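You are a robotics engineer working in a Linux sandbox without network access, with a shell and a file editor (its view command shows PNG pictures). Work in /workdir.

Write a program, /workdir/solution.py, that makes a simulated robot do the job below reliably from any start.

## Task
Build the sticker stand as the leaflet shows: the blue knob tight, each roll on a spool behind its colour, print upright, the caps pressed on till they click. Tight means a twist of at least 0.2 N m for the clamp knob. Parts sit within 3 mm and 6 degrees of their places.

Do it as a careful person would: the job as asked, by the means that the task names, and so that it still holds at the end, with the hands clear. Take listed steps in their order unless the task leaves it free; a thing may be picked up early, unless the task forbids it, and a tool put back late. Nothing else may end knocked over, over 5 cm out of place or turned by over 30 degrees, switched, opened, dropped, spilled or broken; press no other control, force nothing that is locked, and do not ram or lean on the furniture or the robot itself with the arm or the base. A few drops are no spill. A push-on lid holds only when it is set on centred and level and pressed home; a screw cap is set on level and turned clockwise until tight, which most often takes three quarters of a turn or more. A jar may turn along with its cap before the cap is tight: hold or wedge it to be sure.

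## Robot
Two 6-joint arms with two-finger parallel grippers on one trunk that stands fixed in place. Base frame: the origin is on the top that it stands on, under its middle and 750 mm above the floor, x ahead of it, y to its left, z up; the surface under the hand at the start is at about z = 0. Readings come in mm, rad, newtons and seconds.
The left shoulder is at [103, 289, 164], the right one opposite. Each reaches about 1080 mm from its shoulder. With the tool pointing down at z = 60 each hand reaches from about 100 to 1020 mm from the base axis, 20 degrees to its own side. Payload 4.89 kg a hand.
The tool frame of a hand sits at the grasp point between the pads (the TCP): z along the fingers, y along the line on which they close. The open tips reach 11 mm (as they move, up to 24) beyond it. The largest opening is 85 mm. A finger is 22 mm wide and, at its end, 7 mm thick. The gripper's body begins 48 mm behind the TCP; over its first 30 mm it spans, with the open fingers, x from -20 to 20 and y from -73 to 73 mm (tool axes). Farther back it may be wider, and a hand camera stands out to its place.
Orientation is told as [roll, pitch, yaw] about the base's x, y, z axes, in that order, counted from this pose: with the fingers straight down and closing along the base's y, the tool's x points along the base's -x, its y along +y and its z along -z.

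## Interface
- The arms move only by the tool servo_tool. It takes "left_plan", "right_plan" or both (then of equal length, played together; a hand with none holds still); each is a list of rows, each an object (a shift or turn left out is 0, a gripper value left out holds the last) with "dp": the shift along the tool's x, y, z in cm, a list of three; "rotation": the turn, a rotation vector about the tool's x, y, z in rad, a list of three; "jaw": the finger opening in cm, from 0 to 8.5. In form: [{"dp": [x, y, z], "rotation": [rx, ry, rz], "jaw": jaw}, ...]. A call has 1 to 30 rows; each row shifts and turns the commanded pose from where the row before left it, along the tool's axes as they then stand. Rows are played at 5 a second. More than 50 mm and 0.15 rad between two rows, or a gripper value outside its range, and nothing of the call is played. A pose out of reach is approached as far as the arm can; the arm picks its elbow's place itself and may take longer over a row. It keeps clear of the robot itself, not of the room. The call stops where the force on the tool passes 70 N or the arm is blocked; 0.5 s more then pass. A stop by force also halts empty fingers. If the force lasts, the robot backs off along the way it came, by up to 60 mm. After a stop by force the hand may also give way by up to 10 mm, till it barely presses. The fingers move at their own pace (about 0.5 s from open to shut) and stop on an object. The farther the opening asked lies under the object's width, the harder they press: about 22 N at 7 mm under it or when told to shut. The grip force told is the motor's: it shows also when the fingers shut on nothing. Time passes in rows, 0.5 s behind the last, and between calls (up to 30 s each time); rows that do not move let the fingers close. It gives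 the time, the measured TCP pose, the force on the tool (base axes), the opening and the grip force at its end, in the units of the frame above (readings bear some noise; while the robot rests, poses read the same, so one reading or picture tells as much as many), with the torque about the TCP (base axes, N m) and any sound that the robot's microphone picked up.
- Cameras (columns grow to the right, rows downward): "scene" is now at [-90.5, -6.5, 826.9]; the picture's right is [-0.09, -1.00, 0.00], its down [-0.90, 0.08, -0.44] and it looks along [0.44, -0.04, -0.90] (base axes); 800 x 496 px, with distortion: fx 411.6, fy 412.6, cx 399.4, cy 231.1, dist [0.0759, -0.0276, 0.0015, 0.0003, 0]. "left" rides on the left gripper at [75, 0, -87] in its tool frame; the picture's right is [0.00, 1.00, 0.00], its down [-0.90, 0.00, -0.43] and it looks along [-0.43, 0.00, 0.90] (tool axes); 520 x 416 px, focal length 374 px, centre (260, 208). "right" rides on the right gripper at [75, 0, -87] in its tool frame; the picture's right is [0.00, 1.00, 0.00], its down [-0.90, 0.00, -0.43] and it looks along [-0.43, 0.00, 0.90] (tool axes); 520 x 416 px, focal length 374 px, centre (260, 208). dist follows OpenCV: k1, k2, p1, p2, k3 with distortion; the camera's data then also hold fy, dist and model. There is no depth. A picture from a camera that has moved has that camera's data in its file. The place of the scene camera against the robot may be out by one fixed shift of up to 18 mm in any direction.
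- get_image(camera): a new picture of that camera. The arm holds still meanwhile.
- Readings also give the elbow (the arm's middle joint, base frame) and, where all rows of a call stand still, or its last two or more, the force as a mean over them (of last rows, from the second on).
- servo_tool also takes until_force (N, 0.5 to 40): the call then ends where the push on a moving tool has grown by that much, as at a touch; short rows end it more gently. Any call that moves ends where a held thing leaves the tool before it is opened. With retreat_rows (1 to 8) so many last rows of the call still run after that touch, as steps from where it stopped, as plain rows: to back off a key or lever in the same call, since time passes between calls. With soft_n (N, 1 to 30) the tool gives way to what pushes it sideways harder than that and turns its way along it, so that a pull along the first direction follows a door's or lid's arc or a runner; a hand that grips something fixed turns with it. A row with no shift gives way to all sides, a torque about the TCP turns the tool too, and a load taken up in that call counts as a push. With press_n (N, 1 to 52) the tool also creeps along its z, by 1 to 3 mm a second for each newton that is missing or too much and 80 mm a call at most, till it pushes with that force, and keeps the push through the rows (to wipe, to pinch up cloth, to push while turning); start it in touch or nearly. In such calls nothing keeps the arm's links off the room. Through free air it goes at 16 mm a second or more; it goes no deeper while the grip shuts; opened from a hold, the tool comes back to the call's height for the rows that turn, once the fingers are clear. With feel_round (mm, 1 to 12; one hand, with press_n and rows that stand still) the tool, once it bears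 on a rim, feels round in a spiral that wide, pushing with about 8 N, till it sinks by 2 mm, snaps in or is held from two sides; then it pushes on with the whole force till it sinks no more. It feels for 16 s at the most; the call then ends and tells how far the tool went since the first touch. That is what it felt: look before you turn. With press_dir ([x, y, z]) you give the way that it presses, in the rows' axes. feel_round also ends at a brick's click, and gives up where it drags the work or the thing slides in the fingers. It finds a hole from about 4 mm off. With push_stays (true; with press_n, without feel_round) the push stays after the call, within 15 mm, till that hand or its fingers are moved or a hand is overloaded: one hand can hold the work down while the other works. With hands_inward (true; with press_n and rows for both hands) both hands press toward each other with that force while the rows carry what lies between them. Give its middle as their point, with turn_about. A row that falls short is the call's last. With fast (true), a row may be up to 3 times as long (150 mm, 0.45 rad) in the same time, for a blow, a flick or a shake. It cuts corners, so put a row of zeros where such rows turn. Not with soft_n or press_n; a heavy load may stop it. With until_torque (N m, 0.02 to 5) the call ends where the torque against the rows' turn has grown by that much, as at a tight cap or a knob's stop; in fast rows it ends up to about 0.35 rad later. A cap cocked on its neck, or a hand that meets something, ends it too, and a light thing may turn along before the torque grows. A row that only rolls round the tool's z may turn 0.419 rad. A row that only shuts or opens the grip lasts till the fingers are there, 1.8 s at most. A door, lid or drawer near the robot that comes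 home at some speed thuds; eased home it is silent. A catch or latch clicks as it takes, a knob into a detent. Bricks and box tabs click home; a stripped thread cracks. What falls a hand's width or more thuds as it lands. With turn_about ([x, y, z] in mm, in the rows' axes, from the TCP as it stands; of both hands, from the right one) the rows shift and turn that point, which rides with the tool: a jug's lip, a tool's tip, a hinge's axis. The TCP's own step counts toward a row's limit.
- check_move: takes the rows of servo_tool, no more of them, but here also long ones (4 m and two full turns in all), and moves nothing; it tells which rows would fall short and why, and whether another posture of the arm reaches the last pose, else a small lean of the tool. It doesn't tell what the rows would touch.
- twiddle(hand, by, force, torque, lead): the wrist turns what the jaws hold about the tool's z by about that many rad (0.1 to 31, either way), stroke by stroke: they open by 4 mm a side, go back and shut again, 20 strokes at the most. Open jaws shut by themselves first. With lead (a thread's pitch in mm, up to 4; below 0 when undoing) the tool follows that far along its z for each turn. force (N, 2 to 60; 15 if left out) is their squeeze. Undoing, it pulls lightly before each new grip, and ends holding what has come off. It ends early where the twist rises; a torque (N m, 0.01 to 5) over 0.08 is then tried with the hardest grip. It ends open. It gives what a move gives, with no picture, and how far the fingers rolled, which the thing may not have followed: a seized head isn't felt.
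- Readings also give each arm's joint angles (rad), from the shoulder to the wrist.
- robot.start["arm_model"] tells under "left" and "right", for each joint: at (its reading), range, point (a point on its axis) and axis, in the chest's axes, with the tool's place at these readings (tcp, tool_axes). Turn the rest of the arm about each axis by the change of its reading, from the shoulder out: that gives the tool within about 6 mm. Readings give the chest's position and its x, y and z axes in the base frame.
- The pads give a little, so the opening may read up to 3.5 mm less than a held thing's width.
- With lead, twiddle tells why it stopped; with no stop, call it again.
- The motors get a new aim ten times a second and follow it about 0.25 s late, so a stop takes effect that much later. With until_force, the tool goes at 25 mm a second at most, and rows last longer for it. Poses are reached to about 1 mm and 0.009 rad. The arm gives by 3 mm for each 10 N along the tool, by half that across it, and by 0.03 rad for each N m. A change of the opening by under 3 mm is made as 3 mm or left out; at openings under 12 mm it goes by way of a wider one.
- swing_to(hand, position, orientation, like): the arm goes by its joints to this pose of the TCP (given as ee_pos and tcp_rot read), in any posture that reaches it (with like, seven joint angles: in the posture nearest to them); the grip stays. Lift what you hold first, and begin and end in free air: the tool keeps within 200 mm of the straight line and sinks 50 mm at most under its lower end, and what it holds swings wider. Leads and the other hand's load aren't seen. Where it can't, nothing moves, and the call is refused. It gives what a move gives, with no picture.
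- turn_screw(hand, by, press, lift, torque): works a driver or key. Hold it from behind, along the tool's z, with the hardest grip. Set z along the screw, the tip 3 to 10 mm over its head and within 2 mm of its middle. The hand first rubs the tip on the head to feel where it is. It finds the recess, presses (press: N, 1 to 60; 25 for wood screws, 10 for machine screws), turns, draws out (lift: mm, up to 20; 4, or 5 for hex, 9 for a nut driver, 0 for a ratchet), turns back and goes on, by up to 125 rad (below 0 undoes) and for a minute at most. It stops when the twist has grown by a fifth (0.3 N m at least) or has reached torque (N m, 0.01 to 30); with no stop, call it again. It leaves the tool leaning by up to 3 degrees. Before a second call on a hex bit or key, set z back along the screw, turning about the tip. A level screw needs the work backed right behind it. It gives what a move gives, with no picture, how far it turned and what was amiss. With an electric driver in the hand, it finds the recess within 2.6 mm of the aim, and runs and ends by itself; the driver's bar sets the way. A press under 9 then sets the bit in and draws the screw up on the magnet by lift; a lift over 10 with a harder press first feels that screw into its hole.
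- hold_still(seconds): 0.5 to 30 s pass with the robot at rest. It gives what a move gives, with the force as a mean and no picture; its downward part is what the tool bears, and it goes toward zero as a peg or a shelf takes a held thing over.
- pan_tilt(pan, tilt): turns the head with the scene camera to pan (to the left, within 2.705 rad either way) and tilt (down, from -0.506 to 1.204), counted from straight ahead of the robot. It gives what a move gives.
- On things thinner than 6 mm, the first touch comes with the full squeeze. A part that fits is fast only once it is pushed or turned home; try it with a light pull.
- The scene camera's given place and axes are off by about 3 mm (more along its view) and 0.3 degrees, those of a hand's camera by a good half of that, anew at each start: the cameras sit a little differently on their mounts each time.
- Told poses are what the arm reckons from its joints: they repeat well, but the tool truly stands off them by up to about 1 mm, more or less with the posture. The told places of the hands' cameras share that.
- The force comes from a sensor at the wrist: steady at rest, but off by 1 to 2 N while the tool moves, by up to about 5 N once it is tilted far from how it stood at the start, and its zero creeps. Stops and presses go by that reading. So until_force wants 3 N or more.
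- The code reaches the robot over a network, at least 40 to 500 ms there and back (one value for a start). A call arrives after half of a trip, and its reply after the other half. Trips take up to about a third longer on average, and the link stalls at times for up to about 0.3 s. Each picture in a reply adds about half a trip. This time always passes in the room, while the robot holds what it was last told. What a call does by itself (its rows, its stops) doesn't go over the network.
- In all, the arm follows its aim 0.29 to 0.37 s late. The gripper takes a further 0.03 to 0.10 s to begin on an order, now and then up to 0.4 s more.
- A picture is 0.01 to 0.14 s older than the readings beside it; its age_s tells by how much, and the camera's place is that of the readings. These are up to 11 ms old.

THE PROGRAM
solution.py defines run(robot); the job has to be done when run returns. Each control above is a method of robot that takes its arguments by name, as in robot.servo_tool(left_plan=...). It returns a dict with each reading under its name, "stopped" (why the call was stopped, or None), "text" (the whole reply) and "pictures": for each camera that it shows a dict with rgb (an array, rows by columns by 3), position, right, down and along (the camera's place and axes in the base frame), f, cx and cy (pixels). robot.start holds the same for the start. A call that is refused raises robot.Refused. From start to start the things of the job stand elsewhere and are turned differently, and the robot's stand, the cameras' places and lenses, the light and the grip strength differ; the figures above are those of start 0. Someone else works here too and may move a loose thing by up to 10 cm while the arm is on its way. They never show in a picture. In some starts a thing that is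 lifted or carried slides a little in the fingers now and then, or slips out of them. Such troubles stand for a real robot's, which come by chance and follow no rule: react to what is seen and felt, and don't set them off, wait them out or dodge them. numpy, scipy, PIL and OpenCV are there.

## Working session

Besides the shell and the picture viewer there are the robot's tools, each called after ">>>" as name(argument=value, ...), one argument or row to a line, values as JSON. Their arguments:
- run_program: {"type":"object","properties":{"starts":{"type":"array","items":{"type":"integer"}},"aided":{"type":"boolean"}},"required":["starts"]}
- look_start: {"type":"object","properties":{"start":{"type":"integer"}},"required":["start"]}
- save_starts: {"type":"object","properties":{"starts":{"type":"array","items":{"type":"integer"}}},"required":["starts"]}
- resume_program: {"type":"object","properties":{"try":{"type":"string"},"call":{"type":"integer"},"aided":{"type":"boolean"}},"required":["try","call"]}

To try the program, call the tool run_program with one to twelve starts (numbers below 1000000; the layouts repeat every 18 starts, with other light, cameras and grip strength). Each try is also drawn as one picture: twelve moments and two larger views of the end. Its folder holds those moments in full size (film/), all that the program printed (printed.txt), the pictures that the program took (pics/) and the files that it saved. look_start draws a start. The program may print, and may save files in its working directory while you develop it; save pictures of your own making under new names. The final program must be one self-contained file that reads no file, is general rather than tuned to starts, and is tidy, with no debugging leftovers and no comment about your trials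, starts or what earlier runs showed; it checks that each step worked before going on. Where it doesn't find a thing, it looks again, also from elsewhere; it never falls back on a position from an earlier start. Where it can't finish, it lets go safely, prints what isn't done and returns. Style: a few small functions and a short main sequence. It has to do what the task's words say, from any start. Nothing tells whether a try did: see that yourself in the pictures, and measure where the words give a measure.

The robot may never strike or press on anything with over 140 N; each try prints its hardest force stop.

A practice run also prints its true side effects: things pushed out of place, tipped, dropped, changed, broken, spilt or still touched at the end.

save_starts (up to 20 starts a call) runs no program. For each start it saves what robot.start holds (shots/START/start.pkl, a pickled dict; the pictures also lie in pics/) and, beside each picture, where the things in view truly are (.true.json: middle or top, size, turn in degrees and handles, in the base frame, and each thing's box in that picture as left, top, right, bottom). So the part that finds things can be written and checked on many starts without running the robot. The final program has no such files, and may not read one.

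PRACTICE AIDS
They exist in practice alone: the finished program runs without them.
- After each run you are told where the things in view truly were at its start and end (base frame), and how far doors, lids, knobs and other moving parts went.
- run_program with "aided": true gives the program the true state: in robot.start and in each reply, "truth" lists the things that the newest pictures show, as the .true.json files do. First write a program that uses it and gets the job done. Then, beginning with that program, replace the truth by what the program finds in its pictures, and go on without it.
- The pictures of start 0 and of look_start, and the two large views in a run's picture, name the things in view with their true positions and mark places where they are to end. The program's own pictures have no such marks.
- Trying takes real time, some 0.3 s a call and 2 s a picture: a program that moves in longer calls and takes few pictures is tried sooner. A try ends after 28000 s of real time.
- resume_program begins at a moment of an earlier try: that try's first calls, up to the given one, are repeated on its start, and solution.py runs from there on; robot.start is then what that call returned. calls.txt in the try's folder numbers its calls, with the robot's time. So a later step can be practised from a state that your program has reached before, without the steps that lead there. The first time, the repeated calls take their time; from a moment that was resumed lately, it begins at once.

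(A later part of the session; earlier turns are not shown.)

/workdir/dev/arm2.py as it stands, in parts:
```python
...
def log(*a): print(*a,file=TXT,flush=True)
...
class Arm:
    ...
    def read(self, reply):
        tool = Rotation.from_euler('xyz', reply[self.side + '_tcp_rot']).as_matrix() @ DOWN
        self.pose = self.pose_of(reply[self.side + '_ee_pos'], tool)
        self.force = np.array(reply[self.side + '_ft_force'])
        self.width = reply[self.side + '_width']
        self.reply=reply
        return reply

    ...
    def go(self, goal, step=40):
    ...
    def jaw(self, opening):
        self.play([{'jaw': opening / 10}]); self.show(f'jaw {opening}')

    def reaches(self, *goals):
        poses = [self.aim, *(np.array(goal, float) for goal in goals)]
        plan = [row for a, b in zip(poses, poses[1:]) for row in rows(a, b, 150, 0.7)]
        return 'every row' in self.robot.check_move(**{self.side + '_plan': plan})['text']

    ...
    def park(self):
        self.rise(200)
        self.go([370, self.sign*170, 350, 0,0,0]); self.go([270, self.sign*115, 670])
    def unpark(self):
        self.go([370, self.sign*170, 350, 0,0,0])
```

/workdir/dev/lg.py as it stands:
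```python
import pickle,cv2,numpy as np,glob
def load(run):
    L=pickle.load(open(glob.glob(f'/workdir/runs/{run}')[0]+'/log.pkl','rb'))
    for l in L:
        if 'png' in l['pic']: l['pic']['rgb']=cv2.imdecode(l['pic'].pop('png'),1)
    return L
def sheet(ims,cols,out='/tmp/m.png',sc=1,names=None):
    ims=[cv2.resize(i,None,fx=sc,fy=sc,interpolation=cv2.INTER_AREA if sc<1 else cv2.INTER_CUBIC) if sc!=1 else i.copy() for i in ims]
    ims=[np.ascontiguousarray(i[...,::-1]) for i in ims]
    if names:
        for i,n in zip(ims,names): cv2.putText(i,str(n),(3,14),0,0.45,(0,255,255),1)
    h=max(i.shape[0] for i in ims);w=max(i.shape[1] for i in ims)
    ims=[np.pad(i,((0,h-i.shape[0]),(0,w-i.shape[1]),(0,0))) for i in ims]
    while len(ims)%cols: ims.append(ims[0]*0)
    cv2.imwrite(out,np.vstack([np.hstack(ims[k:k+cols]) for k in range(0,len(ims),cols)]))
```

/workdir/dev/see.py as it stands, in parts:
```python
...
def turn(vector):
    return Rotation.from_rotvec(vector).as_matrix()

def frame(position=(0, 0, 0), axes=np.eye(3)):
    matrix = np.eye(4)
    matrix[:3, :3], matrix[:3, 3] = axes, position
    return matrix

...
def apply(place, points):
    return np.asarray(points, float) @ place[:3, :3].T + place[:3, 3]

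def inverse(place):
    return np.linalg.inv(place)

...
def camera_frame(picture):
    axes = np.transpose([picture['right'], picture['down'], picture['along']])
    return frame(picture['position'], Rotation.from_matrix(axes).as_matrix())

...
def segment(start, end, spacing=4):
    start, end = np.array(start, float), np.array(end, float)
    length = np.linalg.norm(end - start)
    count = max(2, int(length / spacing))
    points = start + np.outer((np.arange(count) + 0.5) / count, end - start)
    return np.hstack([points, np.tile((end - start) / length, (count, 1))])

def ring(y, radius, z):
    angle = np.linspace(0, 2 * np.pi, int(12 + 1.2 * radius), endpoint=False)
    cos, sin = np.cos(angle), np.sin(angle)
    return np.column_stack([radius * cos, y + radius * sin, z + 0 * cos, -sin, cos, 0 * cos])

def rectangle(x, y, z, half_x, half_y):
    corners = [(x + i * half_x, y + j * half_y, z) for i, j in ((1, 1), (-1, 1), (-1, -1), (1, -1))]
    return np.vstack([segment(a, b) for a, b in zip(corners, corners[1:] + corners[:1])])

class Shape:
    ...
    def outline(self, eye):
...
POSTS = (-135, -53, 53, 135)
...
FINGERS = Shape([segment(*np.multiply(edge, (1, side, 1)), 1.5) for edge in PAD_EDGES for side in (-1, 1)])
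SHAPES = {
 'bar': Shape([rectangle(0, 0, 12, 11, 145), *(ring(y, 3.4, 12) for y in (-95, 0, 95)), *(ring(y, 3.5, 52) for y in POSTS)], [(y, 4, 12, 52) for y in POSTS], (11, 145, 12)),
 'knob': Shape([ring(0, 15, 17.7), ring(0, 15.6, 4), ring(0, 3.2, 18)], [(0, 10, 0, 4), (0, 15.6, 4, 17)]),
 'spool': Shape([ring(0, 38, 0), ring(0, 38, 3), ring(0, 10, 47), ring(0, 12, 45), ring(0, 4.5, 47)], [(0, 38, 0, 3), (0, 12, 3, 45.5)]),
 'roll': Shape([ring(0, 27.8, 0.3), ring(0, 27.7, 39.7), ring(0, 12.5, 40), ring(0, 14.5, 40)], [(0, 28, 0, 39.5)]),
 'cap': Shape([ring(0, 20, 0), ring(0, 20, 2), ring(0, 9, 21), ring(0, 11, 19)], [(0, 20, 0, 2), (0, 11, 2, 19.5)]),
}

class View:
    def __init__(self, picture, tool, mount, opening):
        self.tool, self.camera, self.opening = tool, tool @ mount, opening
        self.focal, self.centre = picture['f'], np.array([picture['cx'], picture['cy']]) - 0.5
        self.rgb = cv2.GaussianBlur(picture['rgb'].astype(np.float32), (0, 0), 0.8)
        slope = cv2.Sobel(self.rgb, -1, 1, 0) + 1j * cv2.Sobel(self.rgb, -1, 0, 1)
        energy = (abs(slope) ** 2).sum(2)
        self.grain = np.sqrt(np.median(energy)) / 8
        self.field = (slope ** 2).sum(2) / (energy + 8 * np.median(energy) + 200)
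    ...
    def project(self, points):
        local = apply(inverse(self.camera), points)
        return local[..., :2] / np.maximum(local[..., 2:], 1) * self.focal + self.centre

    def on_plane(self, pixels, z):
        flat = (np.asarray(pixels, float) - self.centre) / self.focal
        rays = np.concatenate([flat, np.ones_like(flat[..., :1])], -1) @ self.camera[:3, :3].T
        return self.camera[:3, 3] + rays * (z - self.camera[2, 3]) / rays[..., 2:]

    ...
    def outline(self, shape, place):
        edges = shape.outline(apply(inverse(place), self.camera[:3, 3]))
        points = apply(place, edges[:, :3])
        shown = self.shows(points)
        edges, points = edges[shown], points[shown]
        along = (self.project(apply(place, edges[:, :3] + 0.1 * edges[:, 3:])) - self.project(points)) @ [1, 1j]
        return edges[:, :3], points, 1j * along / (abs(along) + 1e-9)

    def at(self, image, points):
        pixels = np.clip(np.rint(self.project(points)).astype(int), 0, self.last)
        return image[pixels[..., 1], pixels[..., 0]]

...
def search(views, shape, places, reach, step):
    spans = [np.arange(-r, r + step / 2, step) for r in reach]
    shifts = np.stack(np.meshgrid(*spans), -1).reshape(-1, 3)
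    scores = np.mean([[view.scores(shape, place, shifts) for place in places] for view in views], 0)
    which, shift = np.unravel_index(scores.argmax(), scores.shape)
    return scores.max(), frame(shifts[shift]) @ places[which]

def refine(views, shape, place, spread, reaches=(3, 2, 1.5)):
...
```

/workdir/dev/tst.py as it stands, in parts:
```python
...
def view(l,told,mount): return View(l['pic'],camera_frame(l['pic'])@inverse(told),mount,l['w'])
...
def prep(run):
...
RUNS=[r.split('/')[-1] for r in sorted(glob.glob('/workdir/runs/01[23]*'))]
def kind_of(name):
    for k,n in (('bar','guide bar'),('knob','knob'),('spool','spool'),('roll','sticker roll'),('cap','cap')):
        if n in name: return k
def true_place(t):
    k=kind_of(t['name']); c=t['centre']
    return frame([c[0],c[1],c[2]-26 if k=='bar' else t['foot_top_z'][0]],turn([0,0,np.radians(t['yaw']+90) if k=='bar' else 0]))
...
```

```bash
cd /workdir; cat > dev/cache.py <<'E'
from tst import *
import pickle
C=[]
for run in RUNS:
    L,out=prep(run)
    for i,l in enumerate(L):
        told,m,sc=out[l['side']]; l.pop('view'); l['pic']['png']=cv2.imencode('.png',l['pic'].pop('rgb'))[1]
        C.append(dict(l,told=told,mount=m,run=run,i=i))
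pickle.dump(C,open('/workdir/dev/cache.pkl','wb'))
E
python3 dev/cache.py; cat >> dev/tst.py <<'E'
def cached(): return pickle.load(open('/workdir/dev/cache.pkl','rb'))
def V(l):
    pic=dict(l['pic'],rgb=cv2.imdecode(l['pic']['png'],1)); v=View(pic,camera_frame(pic)@inverse(l['told']),l['mount'],l['w']); v.raw=pic['rgb']; return v
def closest(l,k):
    c=[t for t in l['truth'] if kind_of(t['name'])==k]
    return min(c,key=lambda t:np.linalg.norm(np.array(t['centre'])-l['pose'][:3])) if c else None
E
cat > dev/t6.py <<'E'
from tst import *
from scipy.sparse import lil_matrix
C=cached()
def poly(r,z):
    a=np.radians(np.arange(13)*30); P=np.c_[r*np.cos(a),r*np.sin(a),z+0*a]
    return np.vstack([segment(p,q,2.5) for p,q in zip(P,P[1:])])
def ringn(r,z,n):
    angle = np.linspace(0, 2 * np.pi, n, endpoint=False); cos, sin = np.cos(angle), np.sin(angle)
    return np.column_stack([r * cos, r * sin, z + 0 * cos, -sin, cos, 0 * cos])
MODELS={
 'knob':([[15,18],[16,17],[16,4],[3.2,18]],[(0, 10, 0, 4), (0, 15.6, 4, 17.3)]),
 'spool':([[38,0],[38,3],[10,47],[12,45],[4.5,47]],[(0, 38, 0, 3), (0, 12, 3, 45.5)]),
 'roll':([[27.8,0.3],[27.7,39.7],[12.5,40],[14.5,40]],[(0, 28, 0, 39.5)]),
 'cap':([[20,0],[20,2],[9,21],[11,19]],[(0, 20, 0, 2), (0, 11, 2, 19.5)])}
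for k in sys.argv[1:]:
    q0=np.array(MODELS[k][0],float); q=q0.copy()
    def edges(q): return [poly(r,z) if k=='knob' and r0>10 else ringn(r,z,int(12+1.5*r0)) for (r,z),r0 in zip(q,q0[:,0])]
    ls=[l for l in C if l['tag'] in [t+' '+k for t in ('hover','around','held')] and '23' not in l['run']]
    ls=[l for l in ls if closest(l,k) and np.hypot(*(np.array(closest(l,k)['centre'][:2])-l['pose'][:2]))<4]
    if k!='knob': ls=ls[::2]
    Vs=[V(l) for l in ls]; P0=[true_place(closest(l,k)) for l in ls]
    sh=Shape(edges(q),MODELS[k][1])
    P=[search([v],sh,[p@frame(axes=turn([0,0,a])) for a in (np.radians(range(0,30,5)) if k=='knob' else [0])],(3,3,0),0.3)[1] for v,p in zip(Vs,P0)]
    for it in range(3):
        sh=Shape(edges(q),MODELS[k][1]); obs=[]
        P=[refine([v],sh,p,np.array([1,1,.3,0,0,.1*(k=='knob')]))[1] for v,p in zip(Vs,P)]
        for v,p in zip(Vs,P):
            loc,found,n=v.edges(sh,p,2.5 if it==0 else 1.5)
            d=np.abs(sh.edges[None,:,:3]-loc[:,None]).sum(2); ok=d.min(1)<1e-6; obs.append((d.argmin(1)[ok],found[ok],n[ok]))
        nq=q.size
        def res(x):
            X=np.vstack(edges(x[:nq].reshape(-1,2)))[:,:3]; r=[(x[:nq]-q0.ravel())*2]
            for i,(v,o) in enumerate(zip(Vs,obs)):
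                p=frame(x[nq+3*i:nq+3*i+3])@P[i]
                r.append(((v.project(apply(p,X[o[0]]))-o[1])*o[2]).sum(1)*3); r.append([(p[2,3]-P0[i][2,3])*3])
            return np.concatenate(r)
        S=lil_matrix((len(res(np.r_[q.ravel(),np.zeros(3*len(P))])),nq+3*len(P)),dtype=int); S[:,:nq]=1; a=nq
        for i,o in enumerate(obs): S[a:a+len(o[0])+1,nq+3*i:nq+3*i+3]=1; a+=len(o[0])+1
        r=least_squares(res,np.r_[q.ravel(),np.zeros(3*len(P))],loss='cauchy',jac_sparsity=S,max_nfev=25); q=r.x[:nq].reshape(-1,2)
        P=[frame(r.x[nq+3*i:nq+3*i+3])@P[i] for i in range(len(P))]
    print(k,q.round(2).tolist(),np.median(abs(r.fun))/3)
    ring_id=np.concatenate([np.full(len(e),j) for j,e in enumerate(edges(q))]); X=np.vstack(edges(q))[:,:3]
    E=np.concatenate([((v.project(apply(p,X[o[0]]))-o[1])*o[2]).sum(1) for v,p,o in zip(Vs,P,obs)]); I=np.concatenate([ring_id[o[0]] for o in obs])
    print('  ring med|e|',[(int((I==j).sum()),round(float(np.median(abs(E[I==j]))),2)) for j in range(len(q))])
    sh=Shape(edges(q),MODELS[k][1])
    for tag in ('hover','around','held'):
        D=[]
        for l,v,p,p0 in zip(ls,Vs,P,P0):
            if l['tag'].startswith(tag):
                sc,p=refine([v],sh,p,np.array([3,3,3,0,0,.1*(k=='knob')])); D.append([*(p[:3,3]-p0[:3,3]),apply(inverse(v.tool),p[:3,3])[1],sc])
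        print('  ',tag,len(D),np.mean(D,0),np.std(D,0))
E
(python3 dev/t6.py knob spool > /tmp/a.txt &  python3 dev/t6.py roll cap > /tmp/b.txt; wait); cat /tmp/a.txt /tmp/b.txt
```

```text
knob [[15.07, 18.0], [15.99, 16.84], [15.99, 5.26], [3.29, 17.49]] 0.22194589453104455
  ring med|e| [(873, 0.27), (899, 0.24), (437, 0.16), (436, 0.2)]
   hover 10 [ 0.03 -0.24  0.43 -0.38  0.85] [0.34 0.43 0.47 0.5  0.05]
   around 9 [ 0.44 -0.07 -0.42 -0.49  0.71] [0.31 0.39 0.47 0.47 0.06]
   held 9 [ 0.28  0.05 -0.25 -0.08  0.73] [0.39 0.53 0.29 0.08 0.07]
spool [[38.07, 2.33], [38.06, 2.35], [9.97, 47.02], [11.98, 44.9], [4.43, 45.88]] 0.1757613122920131
  ring med|e| [(2093, 0.17), (2088, 0.17), (971, 0.22), (1023, 0.18), (739, 0.15)]
   hover 15 [ 0.49  0.02 -1.01  0.04  0.87] [0.32 0.41 0.49 0.7  0.02]
   around 13 [ 0.5  -0.16 -0.4  -0.24  0.82] [0.28 0.31 0.44 0.34 0.03]
   held 14 [-0.13 -0.01  0.13  0.01  0.77] [0.38 0.46 0.37 0.05 0.04]
roll [[27.8, 0.59], [27.79, 39.45], [12.55, 40.11], [14.52, 40.03]] 0.1688268566672332
  ring med|e| [(901, 0.29), (2145, 0.2), (1260, 0.12), (1386, 0.14)]
   hover 15 [-0.13  0.2   0.34 -0.09  0.89] [0.58 0.73 0.55 0.76 0.05]
   around 13 [0.09 0.02 0.25 0.26 0.88] [0.78 0.55 0.59 0.63 0.05]
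   held 14 [-0.2  -0.08  0.06  0.02  0.86] [0.43 0.48 0.38 0.09 0.03]
cap [[20.09, 0.87], [20.1, 0.91], [8.99, 20.97], [10.77, 18.79]] 0.18574211223609458
  ring med|e| [(1176, 0.17), (1206, 0.18), (777, 0.17), (882, 0.25)]
   hover 15 [ 0.68 -0.21 -0.83  0.08  0.77] [0.66 0.83 0.75 0.59 0.05]
   around 13 [ 0.53 -0.29 -0.36  0.11  0.72] [0.73 0.57 0.63 0.66 0.07]
   held 14 [ 0.66  0.12 -0.64  0.05  0.7 ] [0.55 0.37 0.5  0.03 0.05]
```

```bash
cd /workdir; python3 - <<'E'
s=open('dev/see.py').read()
a=s.index("SHAPES = {"); b=s.index("class View")
s=s[:a]+'''SHAPES = {
 'bar': Shape([rectangle(0, 0, 12, 11, 145), *(ring(y, 3.4, 12) for y in (-95, 0, 95)), *(ring(y, 3.5, 52) for y in POSTS)], [(y, 4, 12, 52) for y in POSTS], (11, 145, 12)),
 'knob': Shape([dodecagon(15.05, 18), dodecagon(16, 16.85), dodecagon(16, 5.2), ring(0, 3.3, 17.5)], [(0, 10, 0, 5), (0, 15.6, 5, 17.3)]),
 'spool': Shape([ring(0, 38.05, 2.3), ring(0, 10, 47), ring(0, 12, 45), ring(0, 4.4, 46)], [(0, 37.5, 0.5, 2.8), (0, 12, 2, 45.5)]),
 'roll': Shape([ring(0, 27.8, 0.6), ring(0, 27.8, 39.45), ring(0, 12.5, 40), ring(0, 14.5, 40)], [(0, 28, 0, 39.5)]),
 'cap': Shape([ring(0, 20, 0.9), ring(0, 8.95, 21), ring(0, 10.75, 18.8)], [(0, 19.5, 0, 1.5), (0, 10.9, 1, 19.3)]),
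}

'''+s[b:]
s=s.replace('''def rectangle(x, y, z, half_x, half_y):
    corners = [(x + i * half_x, y + j * half_y, z) for i, j in ((1, 1), (-1, 1), (-1, -1), (1, -1))]
    return np.vstack([segment(a, b) for a, b in zip(corners, corners[1:] + corners[:1])])
''','''def polygon(corners):
    return np.vstack([segment(a, b) for a, b in zip(corners, corners[1:] + corners[:1])])

def rectangle(x, y, z, half_x, half_y):
    return polygon([(x + i * half_x, y + j * half_y, z) for i, j in ((1, 1), (-1, 1), (-1, -1), (1, -1))])

def dodecagon(radius, z):
    return polygon([(radius * np.cos(a), radius * np.sin(a), z) for a in np.radians(range(0, 360, 30))])
''')
s+='''
def tints(view):
    red, green, blue = np.log(np.moveaxis(view.rgb, -1, 0) + 8)
    return {'red': red - np.maximum(green, blue), 'yellow': (np.minimum(red, green) - blue) * 0.8,
            'green': (green - np.maximum(red, blue)) * 2, 'blue': (blue - np.maximum(red, green)) * 1.5,
            'white': np.minimum(np.minimum(red, green), blue), 'black': -np.maximum(np.maximum(red, green), blue)}

def blobs(view, colour, size):
    sigma = 0.6 * size * view.focal / view.camera[2, 3]
    tint = tints(view)[colour]
    lift = cv2.GaussianBlur(tint, (0, 0), sigma) - cv2.GaussianBlur(tint, (0, 0), 2.5 * sigma)
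    peaks = (lift == cv2.dilate(lift, np.ones((int(2 * sigma) | 1,) * 2))) & (lift > 0.08)
    return np.argwhere(peaks)[:, ::-1], lift[peaks]
'''
open('dev/see.py','w').write(s)
E
cat > dev/t7.py <<'E'
from tst import *
import time,collections
C=[l for l in cached() if l['tag'].split()[0] in('survey','top','refind')]
PARTS={'knob':('knob','blue',16,18),'spool':('spool','white',34,47),'red':('roll','red',28,40),'yellow':('roll','yellow',28,40),'green':('roll','green',28,40),'cap':('cap','black',18,21)}
T=collections.defaultdict(list);F=collections.defaultdict(list);M=collections.defaultdict(list)
t0=time.time()
for l in C[::2]:
    v=V(l); tn=tints(v)
    for name,(k,col,size,h) in PARTS.items():
        tr=[t for t in l['truth'] if kind_of(t['name'])==k and (k!='roll' or name in t['name'])]
        hit=set()
        for px,lift in zip(*blobs(v,col,size)):
            c=v.on_plane(px,8+h/2.5)
            sc,p=search([v],SHAPES[k],[frame([c[0],c[1],8])],(14,14,0),1.2)
            sc,p=refine([v],SHAPES[k],p,np.array([2,2,4,0,0,0]),(2,))
            d=[np.hypot(*(np.array(t['centre'][:2])-p[:2,3])) for t in tr]
            if d and min(d)<22 and tr[np.argmin(d)]['foot_top_z'][0]>15: continue
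            n=len(v.outline(SHAPES[k],p)[0])
            ang=np.linspace(0,6.28,16); pts=apply(p,np.c_[np.cos(ang)*size*.7,np.sin(ang)*size*.7,ang*0+(h if k in('roll','knob') else 3)])
            tint=np.median(v.at(tn[col],pts))-(np.median(tn[col]) if col in('white','black') else 0)
            row=(round(sc,2),round(float(lift),2),round(float(tint),2),n,l['run'][-2:],l['i'],p[:3,3].round().tolist())
            if d and min(d)<5: T[name].append(row); hit.add(np.argmin(d))
            else: F[name].append(row)
        for j,t in enumerate(tr):
            if j not in hit and t['foot_top_z'][0]<15:
                _,P,_=v.outline(SHAPES[k],true_place(t)); M[name].append((len(P),l['run'][-2:],l['i']))
print(len(C[::2]),time.time()-t0)
for n in PARTS:
    print(n,'true',len(T[n]),'lowest',[r[:6] for r in sorted(T[n])[:4]],'min lift',min(r[1] for r in T[n]),'min tint',sorted(r[2] for r in T[n])[:3])
    print('   false',len(F[n]),'highest',sorted(F[n])[-4:])
    print('   missed',sorted(M[n])[-6:])
E
python3 dev/t7.py
```

```text
78 68.65625667572021
knob true 11 lowest [(np.float64(0.82), 0.42, 0.67, 81, '12', 4), (np.float64(0.84), 0.54, 0.66, 82, '22', 15), (np.float64(0.85), 0.4, 0.63, 63, '12', 12), (np.float64(0.9), 0.41, 0.63, 81, '21', 4)] min lift 0.38 min tint [0.58, 0.6, 0.62]
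   false 1557 highest [(np.float64(0.76), 0.17, -0.56, 82, 't1', 44, [285.0, -272.0, -0.0]), (np.float64(0.76), 0.17, -0.55, 82, '20', 47, [309.0, -255.0, 6.0]), (np.float64(0.77), 0.19, -0.59, 81, '26', 44, [288.0, -276.0, -2.0]), (np.float64(0.78), 0.2, -0.37, 74, '24', 51, [284.0, -275.0, -1.0])]
   missed [(0, '25', 0), (0, '25', 5), (0, '26', 0), (0, '26', 5), (0, 't1', 0), (0, 't1', 5)]
spool true 60 lowest [(np.float64(0.41), 0.34, 0.67, 11, 't1', 0), (np.float64(0.43), 0.32, 0.58, 11, '25', 0), (np.float64(0.43), 0.37, 0.56, 11, '26', 0), (np.float64(0.45), 0.42, 0.77, 12, '23', 0)] min lift 0.15 min tint [0.5, 0.51, 0.52]
   false 933 highest [(np.float64(0.46), 0.41, 0.71, 18, '23', 58, [467.0, -32.0, 8.0]), (np.float64(0.49), 0.16, 0.54, 47, '25', 0, [237.0, 199.0, 10.0]), (np.float64(0.51), 0.13, 0.18, 26, '23', 86, [320.0, -143.0, 10.0]), (np.float64(0.52), 0.21, -0.19, 18, '25', 88, [371.0, -116.0, 6.0])]
   missed [(40, '25', 0), (43, 't1', 0), (47, '23', 0), (47, '26', 0), (48, '24', 12), (49, '22', 15)]
red true 7 lowest [(np.float64(0.86), 0.36, 0.98, 140, '22', 48), (np.float64(0.88), 0.35, 0.93, 139, '23', 44), (np.float64(0.88), 0.36, 1.0, 139, '27', 47), (np.float64(0.89), 0.37, 0.9, 139, '20', 47)] min lift 0.35 min tint [0.9, 0.93, 0.98]
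   false 188 highest [(np.float64(0.98), 0.12, 0.24, 101, '25', 55, [285.0, -274.0, 8.0]), (np.float64(0.98), 0.13, 0.21, 114, 't1', 44, [285.0, -276.0, 8.0]), (np.float64(0.98), 0.13, 0.22, 114, '27', 47, [285.0, -275.0, 8.0]), (np.float64(0.98), 0.13, 0.24, 113, '25', 44, [285.0, -275.0, 7.0])]
   missed [(0, '27', 22), (0, '27', 36), (0, 't1', 0), (0, 't1', 5), (0, 't1', 19), (0, 't1', 33)]
yellow true 22 lowest [(np.float64(0.24), 0.42, 0.99, 7, '26', 5), (np.float64(0.35), 0.46, 1.0, 11, 't1', 5), (np.float64(0.45), 0.43, 0.95, 13, '25', 5), (np.float64(0.88), 0.48, 0.89, 91, '23', 0)] min lift 0.29 min tint [0.85, 0.89, 0.9]
   false 262 highest [(np.float64(0.49), 0.48, -0.09, 25, '22', 5, [320.0, -101.0, 9.0]), (np.float64(0.59), 0.23, 0.58, 33, '25', 74, [309.0, -43.0, 6.0]), (np.float64(0.86), 0.08, 0.09, 140, '22', 48, [351.0, -408.0, 8.0]), (np.float64(0.89), 0.09, -0.02, 139, '20', 47, [365.0, -370.0, 10.0])]
   missed [(0, '27', 12), (0, '27', 22), (0, '27', 36), (0, 't1', 19), (0, 't1', 33), (5, '22', 0)]
green true 15 lowest [(np.float64(0.0), 0.3, 0.98, 0, 't1', 0), (np.float64(0.0), 0.31, 0.99, 0, '26', 0), (np.float64(0.0), 0.32, 0.98, 0, '22', 43), (np.float64(0.48), 0.3, 0.91, 139, '25', 44)] min lift 0.24 min tint [0.7, 0.71, 0.82]
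   false 253 highest [(np.float64(0.44), 0.19, 0.01, 23, 't1', 72, [309.0, -151.0, 8.0]), (np.float64(0.45), 0.18, 0.0, 74, '23', 86, [308.0, -166.0, 5.0]), (np.float64(0.45), 0.18, 0.01, 60, '27', 89, [303.0, -136.0, 10.0]), (np.float64(0.59), 0.2, 0.06, 25, '27', 75, [309.0, -142.0, 8.0])]
   missed [(0, 't1', 19), (0, 't1', 33), (113, '22', 48), (140, '26', 44), (140, '27', 47), (140, 't1', 44)]
cap true 90 lowest [(np.float64(0.16), 0.59, 1.13, 4, '22', 5), (np.float64(0.59), 0.47, 0.77, 90, '22', 48), (np.float64(0.61), 0.44, 0.73, 90, '21', 51), (np.float64(0.61), 0.47, 0.96, 90, '22', 68)] min lift 0.29 min tint [0.2, 0.28, 0.34]
   false 2023 highest [(np.float64(0.65), 0.3, 0.34, 90, '27', 61, [497.0, -213.0, 7.0]), (np.float64(0.65), 0.31, 0.13, 90, '22', 48, [503.0, -266.0, 8.0]), (np.float64(0.66), 0.22, 0.19, 90, '23', 58, [500.0, -191.0, 9.0]), (np.float64(0.67), 0.33, 0.58, 90, '26', 58, [501.0, -216.0, 6.0])]
   missed [(0, 't1', 19), (0, 't1', 19), (0, 't1', 19), (0, 't1', 33), (0, 't1', 33), (0, 't1', 33)]
```

```bash
cd /workdir; cat dev/arm2.py > solution.py; cat >> solution.py <<'E'
def run(robot):
    L, R = Arm(robot,'left'), Arm(robot,'right')
    for A,B in ((R,L),(L,R)):
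        B.park(); A.unpark(); A.jaw(85); A.go([320,-40,280,0,0.445,0]); s=-A.sign
        for x in (170,300):
            for y in (-300,-150,0,150,300,380,450):
                log(A.side,x,s*y,''.join('#' if A.reaches([x+30*np.cos(s*w),s*y+30*np.sin(s*w),280,0,0.445,s*w]) else '.' for w in (-1.57,-0.8,0,0.8,1.57)))
        A.jaw(46); A.go([300,s*200,135,0,0,0])
        for x,y in ((175,380),(175,430),(200,420),(130,300),(400,500),(100,100)):
            for lean in (0,-.4,.4):
                log(A.side,x,s*y,lean,''.join('#' if A.reaches([260,s*y*.8,135,0,lean,s*w],[x,s*y,35,0,lean,s*w]) else '.' for w in (-1.6,-0.8,0,0.8,1.6,2.4,3.1)))
        A.go([300,s*200,135,0,0,0])
E
```

```text
(no output)
```

>>> run_program(
  starts=[0],
  aided=true,
)

```text
start 0: the program ran to its end; ended at 109 s after 409 calls; force stops 0; side effects: none; picture: runs/014_start0/film.png
truly, at the start (base frame, mm): roll spool middle [360.0, 200.0, 32.0], turned -90.0 degrees; red sticker roll middle [365.0, -370.0, 28.0], turned -90.0 degrees; roll spool middle [235.0, 205.0, 32.0], turned -90.0 degrees; yellow sticker roll middle [285.0, -275.0, 28.0], turned -90.0 degrees; roll spool middle [300.0, 310.0, 32.0], turned -90.0 degrees; green sticker roll middle [380.0, -275.0, 28.0], turned -90.0 degrees; guide bar middle [188.0, -40.0, 34.0], turned -90.0 degrees; spindle cap middle [200.0, -275.0, 19.0], turned -90.0 degrees; spindle cap middle [205.0, -350.0, 19.0], turned -90.0 degrees; spindle cap middle [280.0, -365.0, 19.0], turned -90.0 degrees; clamp knob middle [200.0, 295.0, 17.0], turned -90.0 degrees; leaflet middle [545.0, -40.0, 133.0], turned -90.0 degrees; sticker stand base middle [320.0, -40.0, 45.0], turned -90.0 degrees; sticker kit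 board middle [295.0, -40.0, 19.0], turned -90.0 degrees
truly, at the end (base frame, mm): roll spool middle [360.0, 200.0, 32.0], turned -90.0 degrees; red sticker roll middle [365.0, -370.0, 28.0], turned -90.0 degrees; roll spool middle [235.0, 205.0, 32.0], turned -90.0 degrees; yellow sticker roll middle [285.0, -275.0, 28.0], turned -90.0 degrees; roll spool middle [300.0, 310.0, 32.0], turned -90.0 degrees; green sticker roll middle [380.0, -275.0, 28.0], turned -90.0 degrees; guide bar middle [188.0, -40.0, 34.0], turned -90.0 degrees; spindle cap middle [200.0, -275.0, 19.0], turned -90.0 degrees; spindle cap middle [205.0, -350.0, 19.0], turned -90.0 degrees; spindle cap middle [280.0, -365.0, 19.0], turned -90.0 degrees; clamp knob middle [200.0, 295.0, 17.0], turned -90.0 degrees; sticker stand base middle [320.0, -40.0, 45.0], turned -90.0 degrees; sticker kit board middle [295.0, -40.0, 19.0], turned -90.0 degrees; leaflet middle [545.0, -40.0, 133.0], turned -90.0 degrees
```

```bash
cd /workdir; grep -E "^(left|right)" runs/014_start0/log.txt | paste - - - | column -t -s$'\t'
```

```text
bash: column: command not found
```

```bash
cd /workdir && ls && ls dev runs && grep -E "^(left|right)" runs/014_start0/log.txt
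```

```text
dev
pics
runs
shots
show_truth.py
solution.py
start0
dev:
aided2.py
arm2.py
cache.pkl
cache.py
cal0.py
fix0.npy
geo.py
lg.py
mont.py
old
see.py
t2.py
t3.py
t4.py
t5.py
t6.py
t7.py
tst.py

runs:
002_start0
003_start0
004_start0
005_start0
006_start0
007_start0
008_start0
009_start0
010_start1
010_start12
010_start14
010_start2
010_start4
010_start5
012_start1
012_start12
013_start20
013_start21
013_start22
013_start23
013_start24
013_start25
013_start26
013_start27
014_start0
right 170 -300 .####
right 170 -150 #####
right 170 0 #####
right 170 150 #####
right 170 300 ###..
right 170 380 ###..
right 170 450 ##...
right 300 -300 #####
right 300 -150 #####
right 300 0 #####
right 300 150 #####
right 300 300 ###..
right 300 380 ##...
right 300 450 ##...
right 175 380 0 .......
right 175 380 -0.4 .....##
right 175 380 0.4 .......
right 175 430 0 .......
right 175 430 -0.4 ......#
right 175 430 0.4 .......
right 200 420 0 .#...##
right 200 420 -0.4 .....##
right 200 420 0.4 .##....
right 130 300 0 ....#..
right 130 300 -0.4 ....##.
right 130 300 0.4 ##.....
right 400 500 0 .......
right 400 500 -0.4 ...##..
right 400 500 0.4 #......
right 100 100 0 #######
right 100 100 -0.4 ##..###
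right 100 100 0.4 ######.
left 170 300 .####
left 170 150 #####
left 170 0 #####
left 170 -150 #####
left 170 -300 ###..
left 170 -380 ###..
left 170 -450 ##...
left 300 300 #####
left 300 150 #####
left 300 0 #####
left 300 -150 #####
left 300 -300 ###..
left 300 -380 ##...
left 300 -450 ##...
left 175 -380 0 .......
left 175 -380 -0.4 .....##
left 175 -380 0.4 .......
left 175 -430 0 .......
left 175 -430 -0.4 ......#
left 175 -430 0.4 .......
left 200 -420 0 .#...##
left 200 -420 -0.4 .....##
left 200 -420 0.4 .##....
left 130 -300 0 ....#..
left 130 -300 -0.4 ....##.
left 130 -300 0.4 ##.....
left 400 -500 0 .......
left 400 -500 -0.4 ...##..
left 400 -500 0.4 #......
left 100 -100 0 #######
left 100 -100 -0.4 ##..###
left 100 -100 0.4 ######.
```

```bash
cd /workdir && cat dev/arm2.py && cat dev/aided2.py
```

```text
import cv2, pickle
import numpy as np
from scipy.spatial.transform import Rotation

DOWN = np.diag([-1., 1., -1.])
UP = np.array([0., 0., 1.])
LOG=[]; TXT=open('log.txt','w')
def log(*a): print(*a,file=TXT,flush=True)
def event(*a): print('EVENT',*a); log('EVENT',*a)
np.set_printoptions(precision=2,suppress=True,linewidth=200)

class Setback(Exception):
    """A step went wrong and may be tried again."""

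def turn(vector):
    return Rotation.from_rotvec(vector).as_matrix()

def turn_of(matrix):
    return Rotation.from_matrix(matrix).as_rotvec()

def axes(pose):
    return turn(pose[5] * UP) @ turn([pose[3], pose[4], 0]) @ DOWN

def rows(start, goal, step, swing=0.13):
    change = goal - start
    count = int(np.ceil(max(np.linalg.norm(change[:3]) / step, np.linalg.norm(change[3:]) / swing, 1)))
    poses = np.linspace(start, goal, count + 1)
    return [{'dp': (axes(a).T @ (b - a)[:3] / 10).tolist(), 'rotation': turn_of(axes(a).T @ axes(b)).tolist()}
            for a, b in zip(poses, poses[1:])]

class Arm:
    def __init__(self, robot, side):
        self.robot, self.side = robot, side
        self.sign = 1 if side == 'left' else -1
        self.heading = -0.75 * self.sign
        self.grip = None
        self.read(robot.start)
        self.aim = self.pose

    def pose_of(self, position, tool):
        m = tool @ DOWN
        yaw = np.arctan2(m[1, 0] - m[0, 1], m[0, 0] + m[1, 1])
        yaw = (yaw - self.heading + np.pi) % (2 * np.pi) - np.pi + self.heading
        return np.array([*position, *turn_of(turn(-yaw * UP) @ m)[:2], yaw])

    def read(self, reply):
        tool = Rotation.from_euler('xyz', reply[self.side + '_tcp_rot']).as_matrix() @ DOWN
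        self.pose = self.pose_of(reply[self.side + '_ee_pos'], tool)
        self.force = np.array(reply[self.side + '_ft_force'])
        self.width = reply[self.side + '_width']
        self.reply=reply
        return reply

    def show(s,what):
        r=s.reply
        extra=' | '.join(l for l in r['text'].split('\n') if not l.startswith(('clock','left_','right_','chest','head pan','right joints','left joints')))[:400]
        log(f"[{r['clock']}]",s.side[0], what, '->', s.pose, 'f', s.force,'m',r[s.side+'_moment'], 'w', s.width, r[s.side+'_finger_force'], extra)

    def play(self, plan, **options):
        for first in range(0, len(plan), 30):
            reply = self.read(self.robot.servo_tool(**{self.side + '_plan': plan[first:first + 30]}, **options))
            if reply['stopped'] or 'out of reach' in reply['text']:
                break
        return reply

    def near(self, goal):
        miss = self.pose - goal
        return np.linalg.norm(miss[:3]) < 3 and np.linalg.norm(miss[3:]) < 0.03

    def go(self, goal, step=40):
        goal = np.array([*goal, *self.aim[len(goal):]], float)
        for _ in range(3):
            reply = self.play(rows(self.aim, goal, step))
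            self.show(f'go {goal}')
            arrived = self.near(goal) and not reply['stopped']
            self.aim = goal + 0.3 * (self.pose - goal) if arrived else self.pose
            if self.grip and ('left the tool' in reply['text'] or self.width < self.grip - 4):
                raise Setback('the part left the fingers')
            if arrived: return
            if reply['stopped']: break
        raise Setback('the arm did not get to its aim')

    def probe(self, goal, force=6, step=5):
        goal = np.array([*goal, *self.aim[len(goal):]], float)
        start=self.aim
        reply = self.play(rows(start, goal, step), until_force=force)
        self.show(f'probe {goal}')
        way=(goal-start)[:3]
        self.aim = start+(goal-start)*((self.pose-start)[:3]@way)/(way@way) if reply['stopped'] else goal
        if not self.near(self.aim): self.aim=self.pose
        return bool(reply['stopped'])

    def jaw(self, opening):
        self.play([{'jaw': opening / 10}]); self.show(f'jaw {opening}')

    def reaches(self, *goals):
        poses = [self.aim, *(np.array(goal, float) for goal in goals)]
        plan = [row for a, b in zip(poses, poses[1:]) for row in rows(a, b, 150, 0.7)]
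        return 'every row' in self.robot.check_move(**{self.side + '_plan': plan})['text']

    def look(self,tag):
        r=self.robot.get_image(camera=self.side)
        pic=dict(r['pictures'][self.side]); self.truth=r.get('truth')
        pic['png']=cv2.imencode('.png',pic.pop('rgb'))[1]
        LOG.append(dict(tag=tag,side=self.side,pic=pic,truth=self.truth,pose=self.pose.copy(),w=self.width))
        log('look',len(LOG)-1,tag)
        return self.truth

    def rise(self, z=130):
        if self.aim[2] < z-1: self.go([*self.aim[:2], z])
    def park(self):
        self.rise(200)
        self.go([370, self.sign*170, 350, 0,0,0]); self.go([270, self.sign*115, 670])
    def unpark(self):
        self.go([370, self.sign*170, 350, 0,0,0])
H=np.pi/2
SPEC={'bar':(22,26,46),'knob':(31,27,54),'spool':(24,42,50),'roll':(56,34,82),'cap':(21.5,27,44)}
def things(truth,name): return [t for t in truth if name in t['name']]
def nearest(truth,name,xy):
    c=things(truth,name)
    return min(c,key=lambda t:np.hypot(t['centre'][0]-xy[0],t['centre'][1]-xy[1])) if c else None
def brief(t): return t and (t['name'],t['centre'],t['yaw'],t['tilt'],t['foot_top_z'])
def top(A,xy,tag):
    A.rise(); 
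    for x,y in (xy,(max(xy[0],270),np.clip(xy[1],-300,300))):
        g=[x+30,y,280,0,0.445,0]
        if A.reaches(g):
            A.go(g); return A.look(tag)
    event('view unreachable',xy); return []
def pick(A,name,kind,t):
    width,gz,op=SPEC[kind]
    for attempt in range(4):
        c=np.array(t['centre'],float); z0=t['foot_top_z'][0]
        if kind=='bar': z0=c[2]-26
        p=np.array([c[0],c[1],z0+gz])
        s=-A.sign
        if kind=='bar': yaws=[np.radians(t['yaw'])%np.pi]
        else: yaws=[s*y for y in (0,0.8,1.57,2.2,2.8,-0.8,-1.4)]
        if kind=='roll':
            o=[np.array(q['centre'][:2])-c[:2] for q in A.truth if 'sticker roll' in q['name'] and q['name']!=t['name']]+[np.array([425+28-c[0],0])]
            yaws.sort(key=lambda y:-min(60,min(np.linalg.norm(d-k*50*np.array([-np.sin(y),np.cos(y)])) for d in o for k in(-1,1))))
        A.jaw(op); A.rise()
        yaw=next((y for y in yaws if A.reaches([*p[:2],130,0,0,y],[*p,0,0,y])),None)
        if yaw is None: event('unreachable',name,c); return None
        A.go([*p[:2],130,0,0,yaw])
        n=nearest(A.look('hover '+kind),name,c)
        moved=n is None or np.linalg.norm(np.array(n['centre'])-c)>3
        if not moved:
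            hit=A.probe(p,step=10)
            n=nearest(A.look('around '+kind),name,c)
            moved=hit or n is None or np.linalg.norm(np.array(n['centre'])-c)>3
            if moved: event('late move',hit)
        if moved:
            event('moved',name,c,brief(n)); t=nearest(top(A,c[:2],'refind '+kind),name,c); event('now',brief(t))
            if t is None or t['tilt']>15: return None
            continue
        A.jaw(0)
        n=nearest(A.look('gripped '+kind),name,c)
        if abs(A.width-width)>3:
            event('missed',name,c,brief(n),A.width); A.jaw(op); t=nearest(top(A,c[:2],'refind '+kind),name,c)
            if t is None or t['tilt']>15: return None
            continue
        A.grip=A.width
        return axes(A.pose).T@(np.array(n['centre'])-A.pose[:3]),n
def fit(A,name,kind,t,xy,tip,seat,yaw_to=0.):
    width,gz,op=SPEC[kind]
    for attempt in range(3):
        t=nearest(top(A,t['centre'][:2],'top '+kind),name,t['centre']) or t
        g=pick(A,name,kind,t)
        if g is None: return False
        zc={'bar':50,'knob':80}.get(kind,98)+gz
        try:
            A.go([*A.aim[:2],zc],step=25)
            A.go([*xy,zc,0,0,yaw_to],step=25)
            A.go([*xy,tip+6+gz],step=15)
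            n=nearest(A.look('held '+kind),name,A.pose)
            if A.width<width-4: raise Setback('gone')
        except Setback as e:
            A.grip=None; at=A.pose.copy()
            A.jaw(op); t=nearest([q for q in top(A,A.pose[:2],'refind '+kind) if q['foot_top_z'][0]<21 or kind=='bar'],name,at); event('DROP',e,name,'from',g[1]['centre'],'at',at[:3],'lies',brief(t))
            if t is None: return False
            if t['tilt']>10:
                for y in (0,1.2,-1.2):
                    q=[*t['centre'][:2],140,0,0,y]
                    if A.reaches(q): A.go(q); A.look('toppled '+kind)
                return False
            continue
        off=axes(A.pose).T@(np.array(n['centre'])-A.pose[:3])
        if np.linalg.norm(off-g[0])>1.8 or n['tilt']>1: event('slid',name,np.round(off-g[0],1),n['tilt'])
        d=np.array(xy)-np.array(n['centre'][:2])
        if np.linalg.norm(d)<1.5: d*=0
        A.go(A.aim[:3]+[*d,0]); dz=n['foot_top_z'][0]-seat
        A.probe(A.aim[:3]-[0,0,dz+3],step=4)
        if kind=='cap':
            A.play([{}]*10,press_n=45); A.aim=A.pose; A.show('press')
            if 'snap' not in A.reply['text']: event('no snap')
            for i in range(4):
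                if A.force[2]<5: break
                A.play(rows(A.aim,A.aim+[0,0,A.force[2]*0.3,0,0,0],10)); A.aim=A.pose; A.show('ease')
        n=nearest(A.look('seated '+kind),name,A.pose); log('SEAT',brief(n))
        if abs(n['foot_top_z'][0]-seat)>2: event('bad seat',brief(n))
        A.grip=None
        if kind=='knob':
            for i in range(5):
                r=A.read(A.robot.twiddle(hand=A.side,by=30,force=20,torque=0.35,lead=1.0)); A.aim=A.pose; A.show('twiddle')
                if 'torque asked' in r['text']: break
            else: event('knob not tight')
        A.jaw(op); A.go([*A.aim[:2],140]); A.look('after '+kind)
        return True
    return False
def calib(A,b):
    for y,d in ((0,-10),(1.3,0),(-1.3,0)):
        A.go([b[0]-22+d,b[1],130,0,0,y]); A.look('calib')
def uniq(T): return list({(t['name'],tuple(t['centre'])):t for t in T}.values())
def run(robot):
    L, R = Arm(robot,'left'), Arm(robot,'right')
    try:
        L.park(); R.unpark(); R.jaw(85)
        T=top(R,(270,-40),'survey'); b=things(T,'base')[0]['centre']; calib(R,b)
        T=uniq(T+top(R,(270,b[1]+270),'survey'))
        fit(R,'guide bar','bar',things(T,'guide bar')[0],[b[0]-54.6,b[1]-.3],42,20,H)
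        fit(R,'knob','knob',things(T,'knob')[0],[b[0]-54.6,b[1]-.3],42,38)
        for t,v in zip(sorted(things(T,'spool'),key=lambda t:t['centre'][1]),(-100,0,100)):
            fit(R,'spool','spool',t,[b[0]+35,b[1]+v],83,23)
        R.park(); L.unpark(); L.jaw(85)
        top(L,(270,b[1]),'survey'); calib(L,b); T=top(L,(270,b[1]-270),'survey')
        for c,v in (('red',100),('yellow',0),('green',-100)):
            fit(L,c,'roll',things(T,c)[0],[b[0]+35,b[1]+v],83,27)
        for t,v in zip(sorted([t for t in things(T,'cap')],key=lambda t:-t['centre'][1]),(100,0,-100)):
            fit(L,'cap','cap',t,[b[0]+35,b[1]+v],83,71)
        top(L,(270,b[1]),'survey')
    finally:
        pickle.dump(LOG,open('log.pkl','wb'))
```

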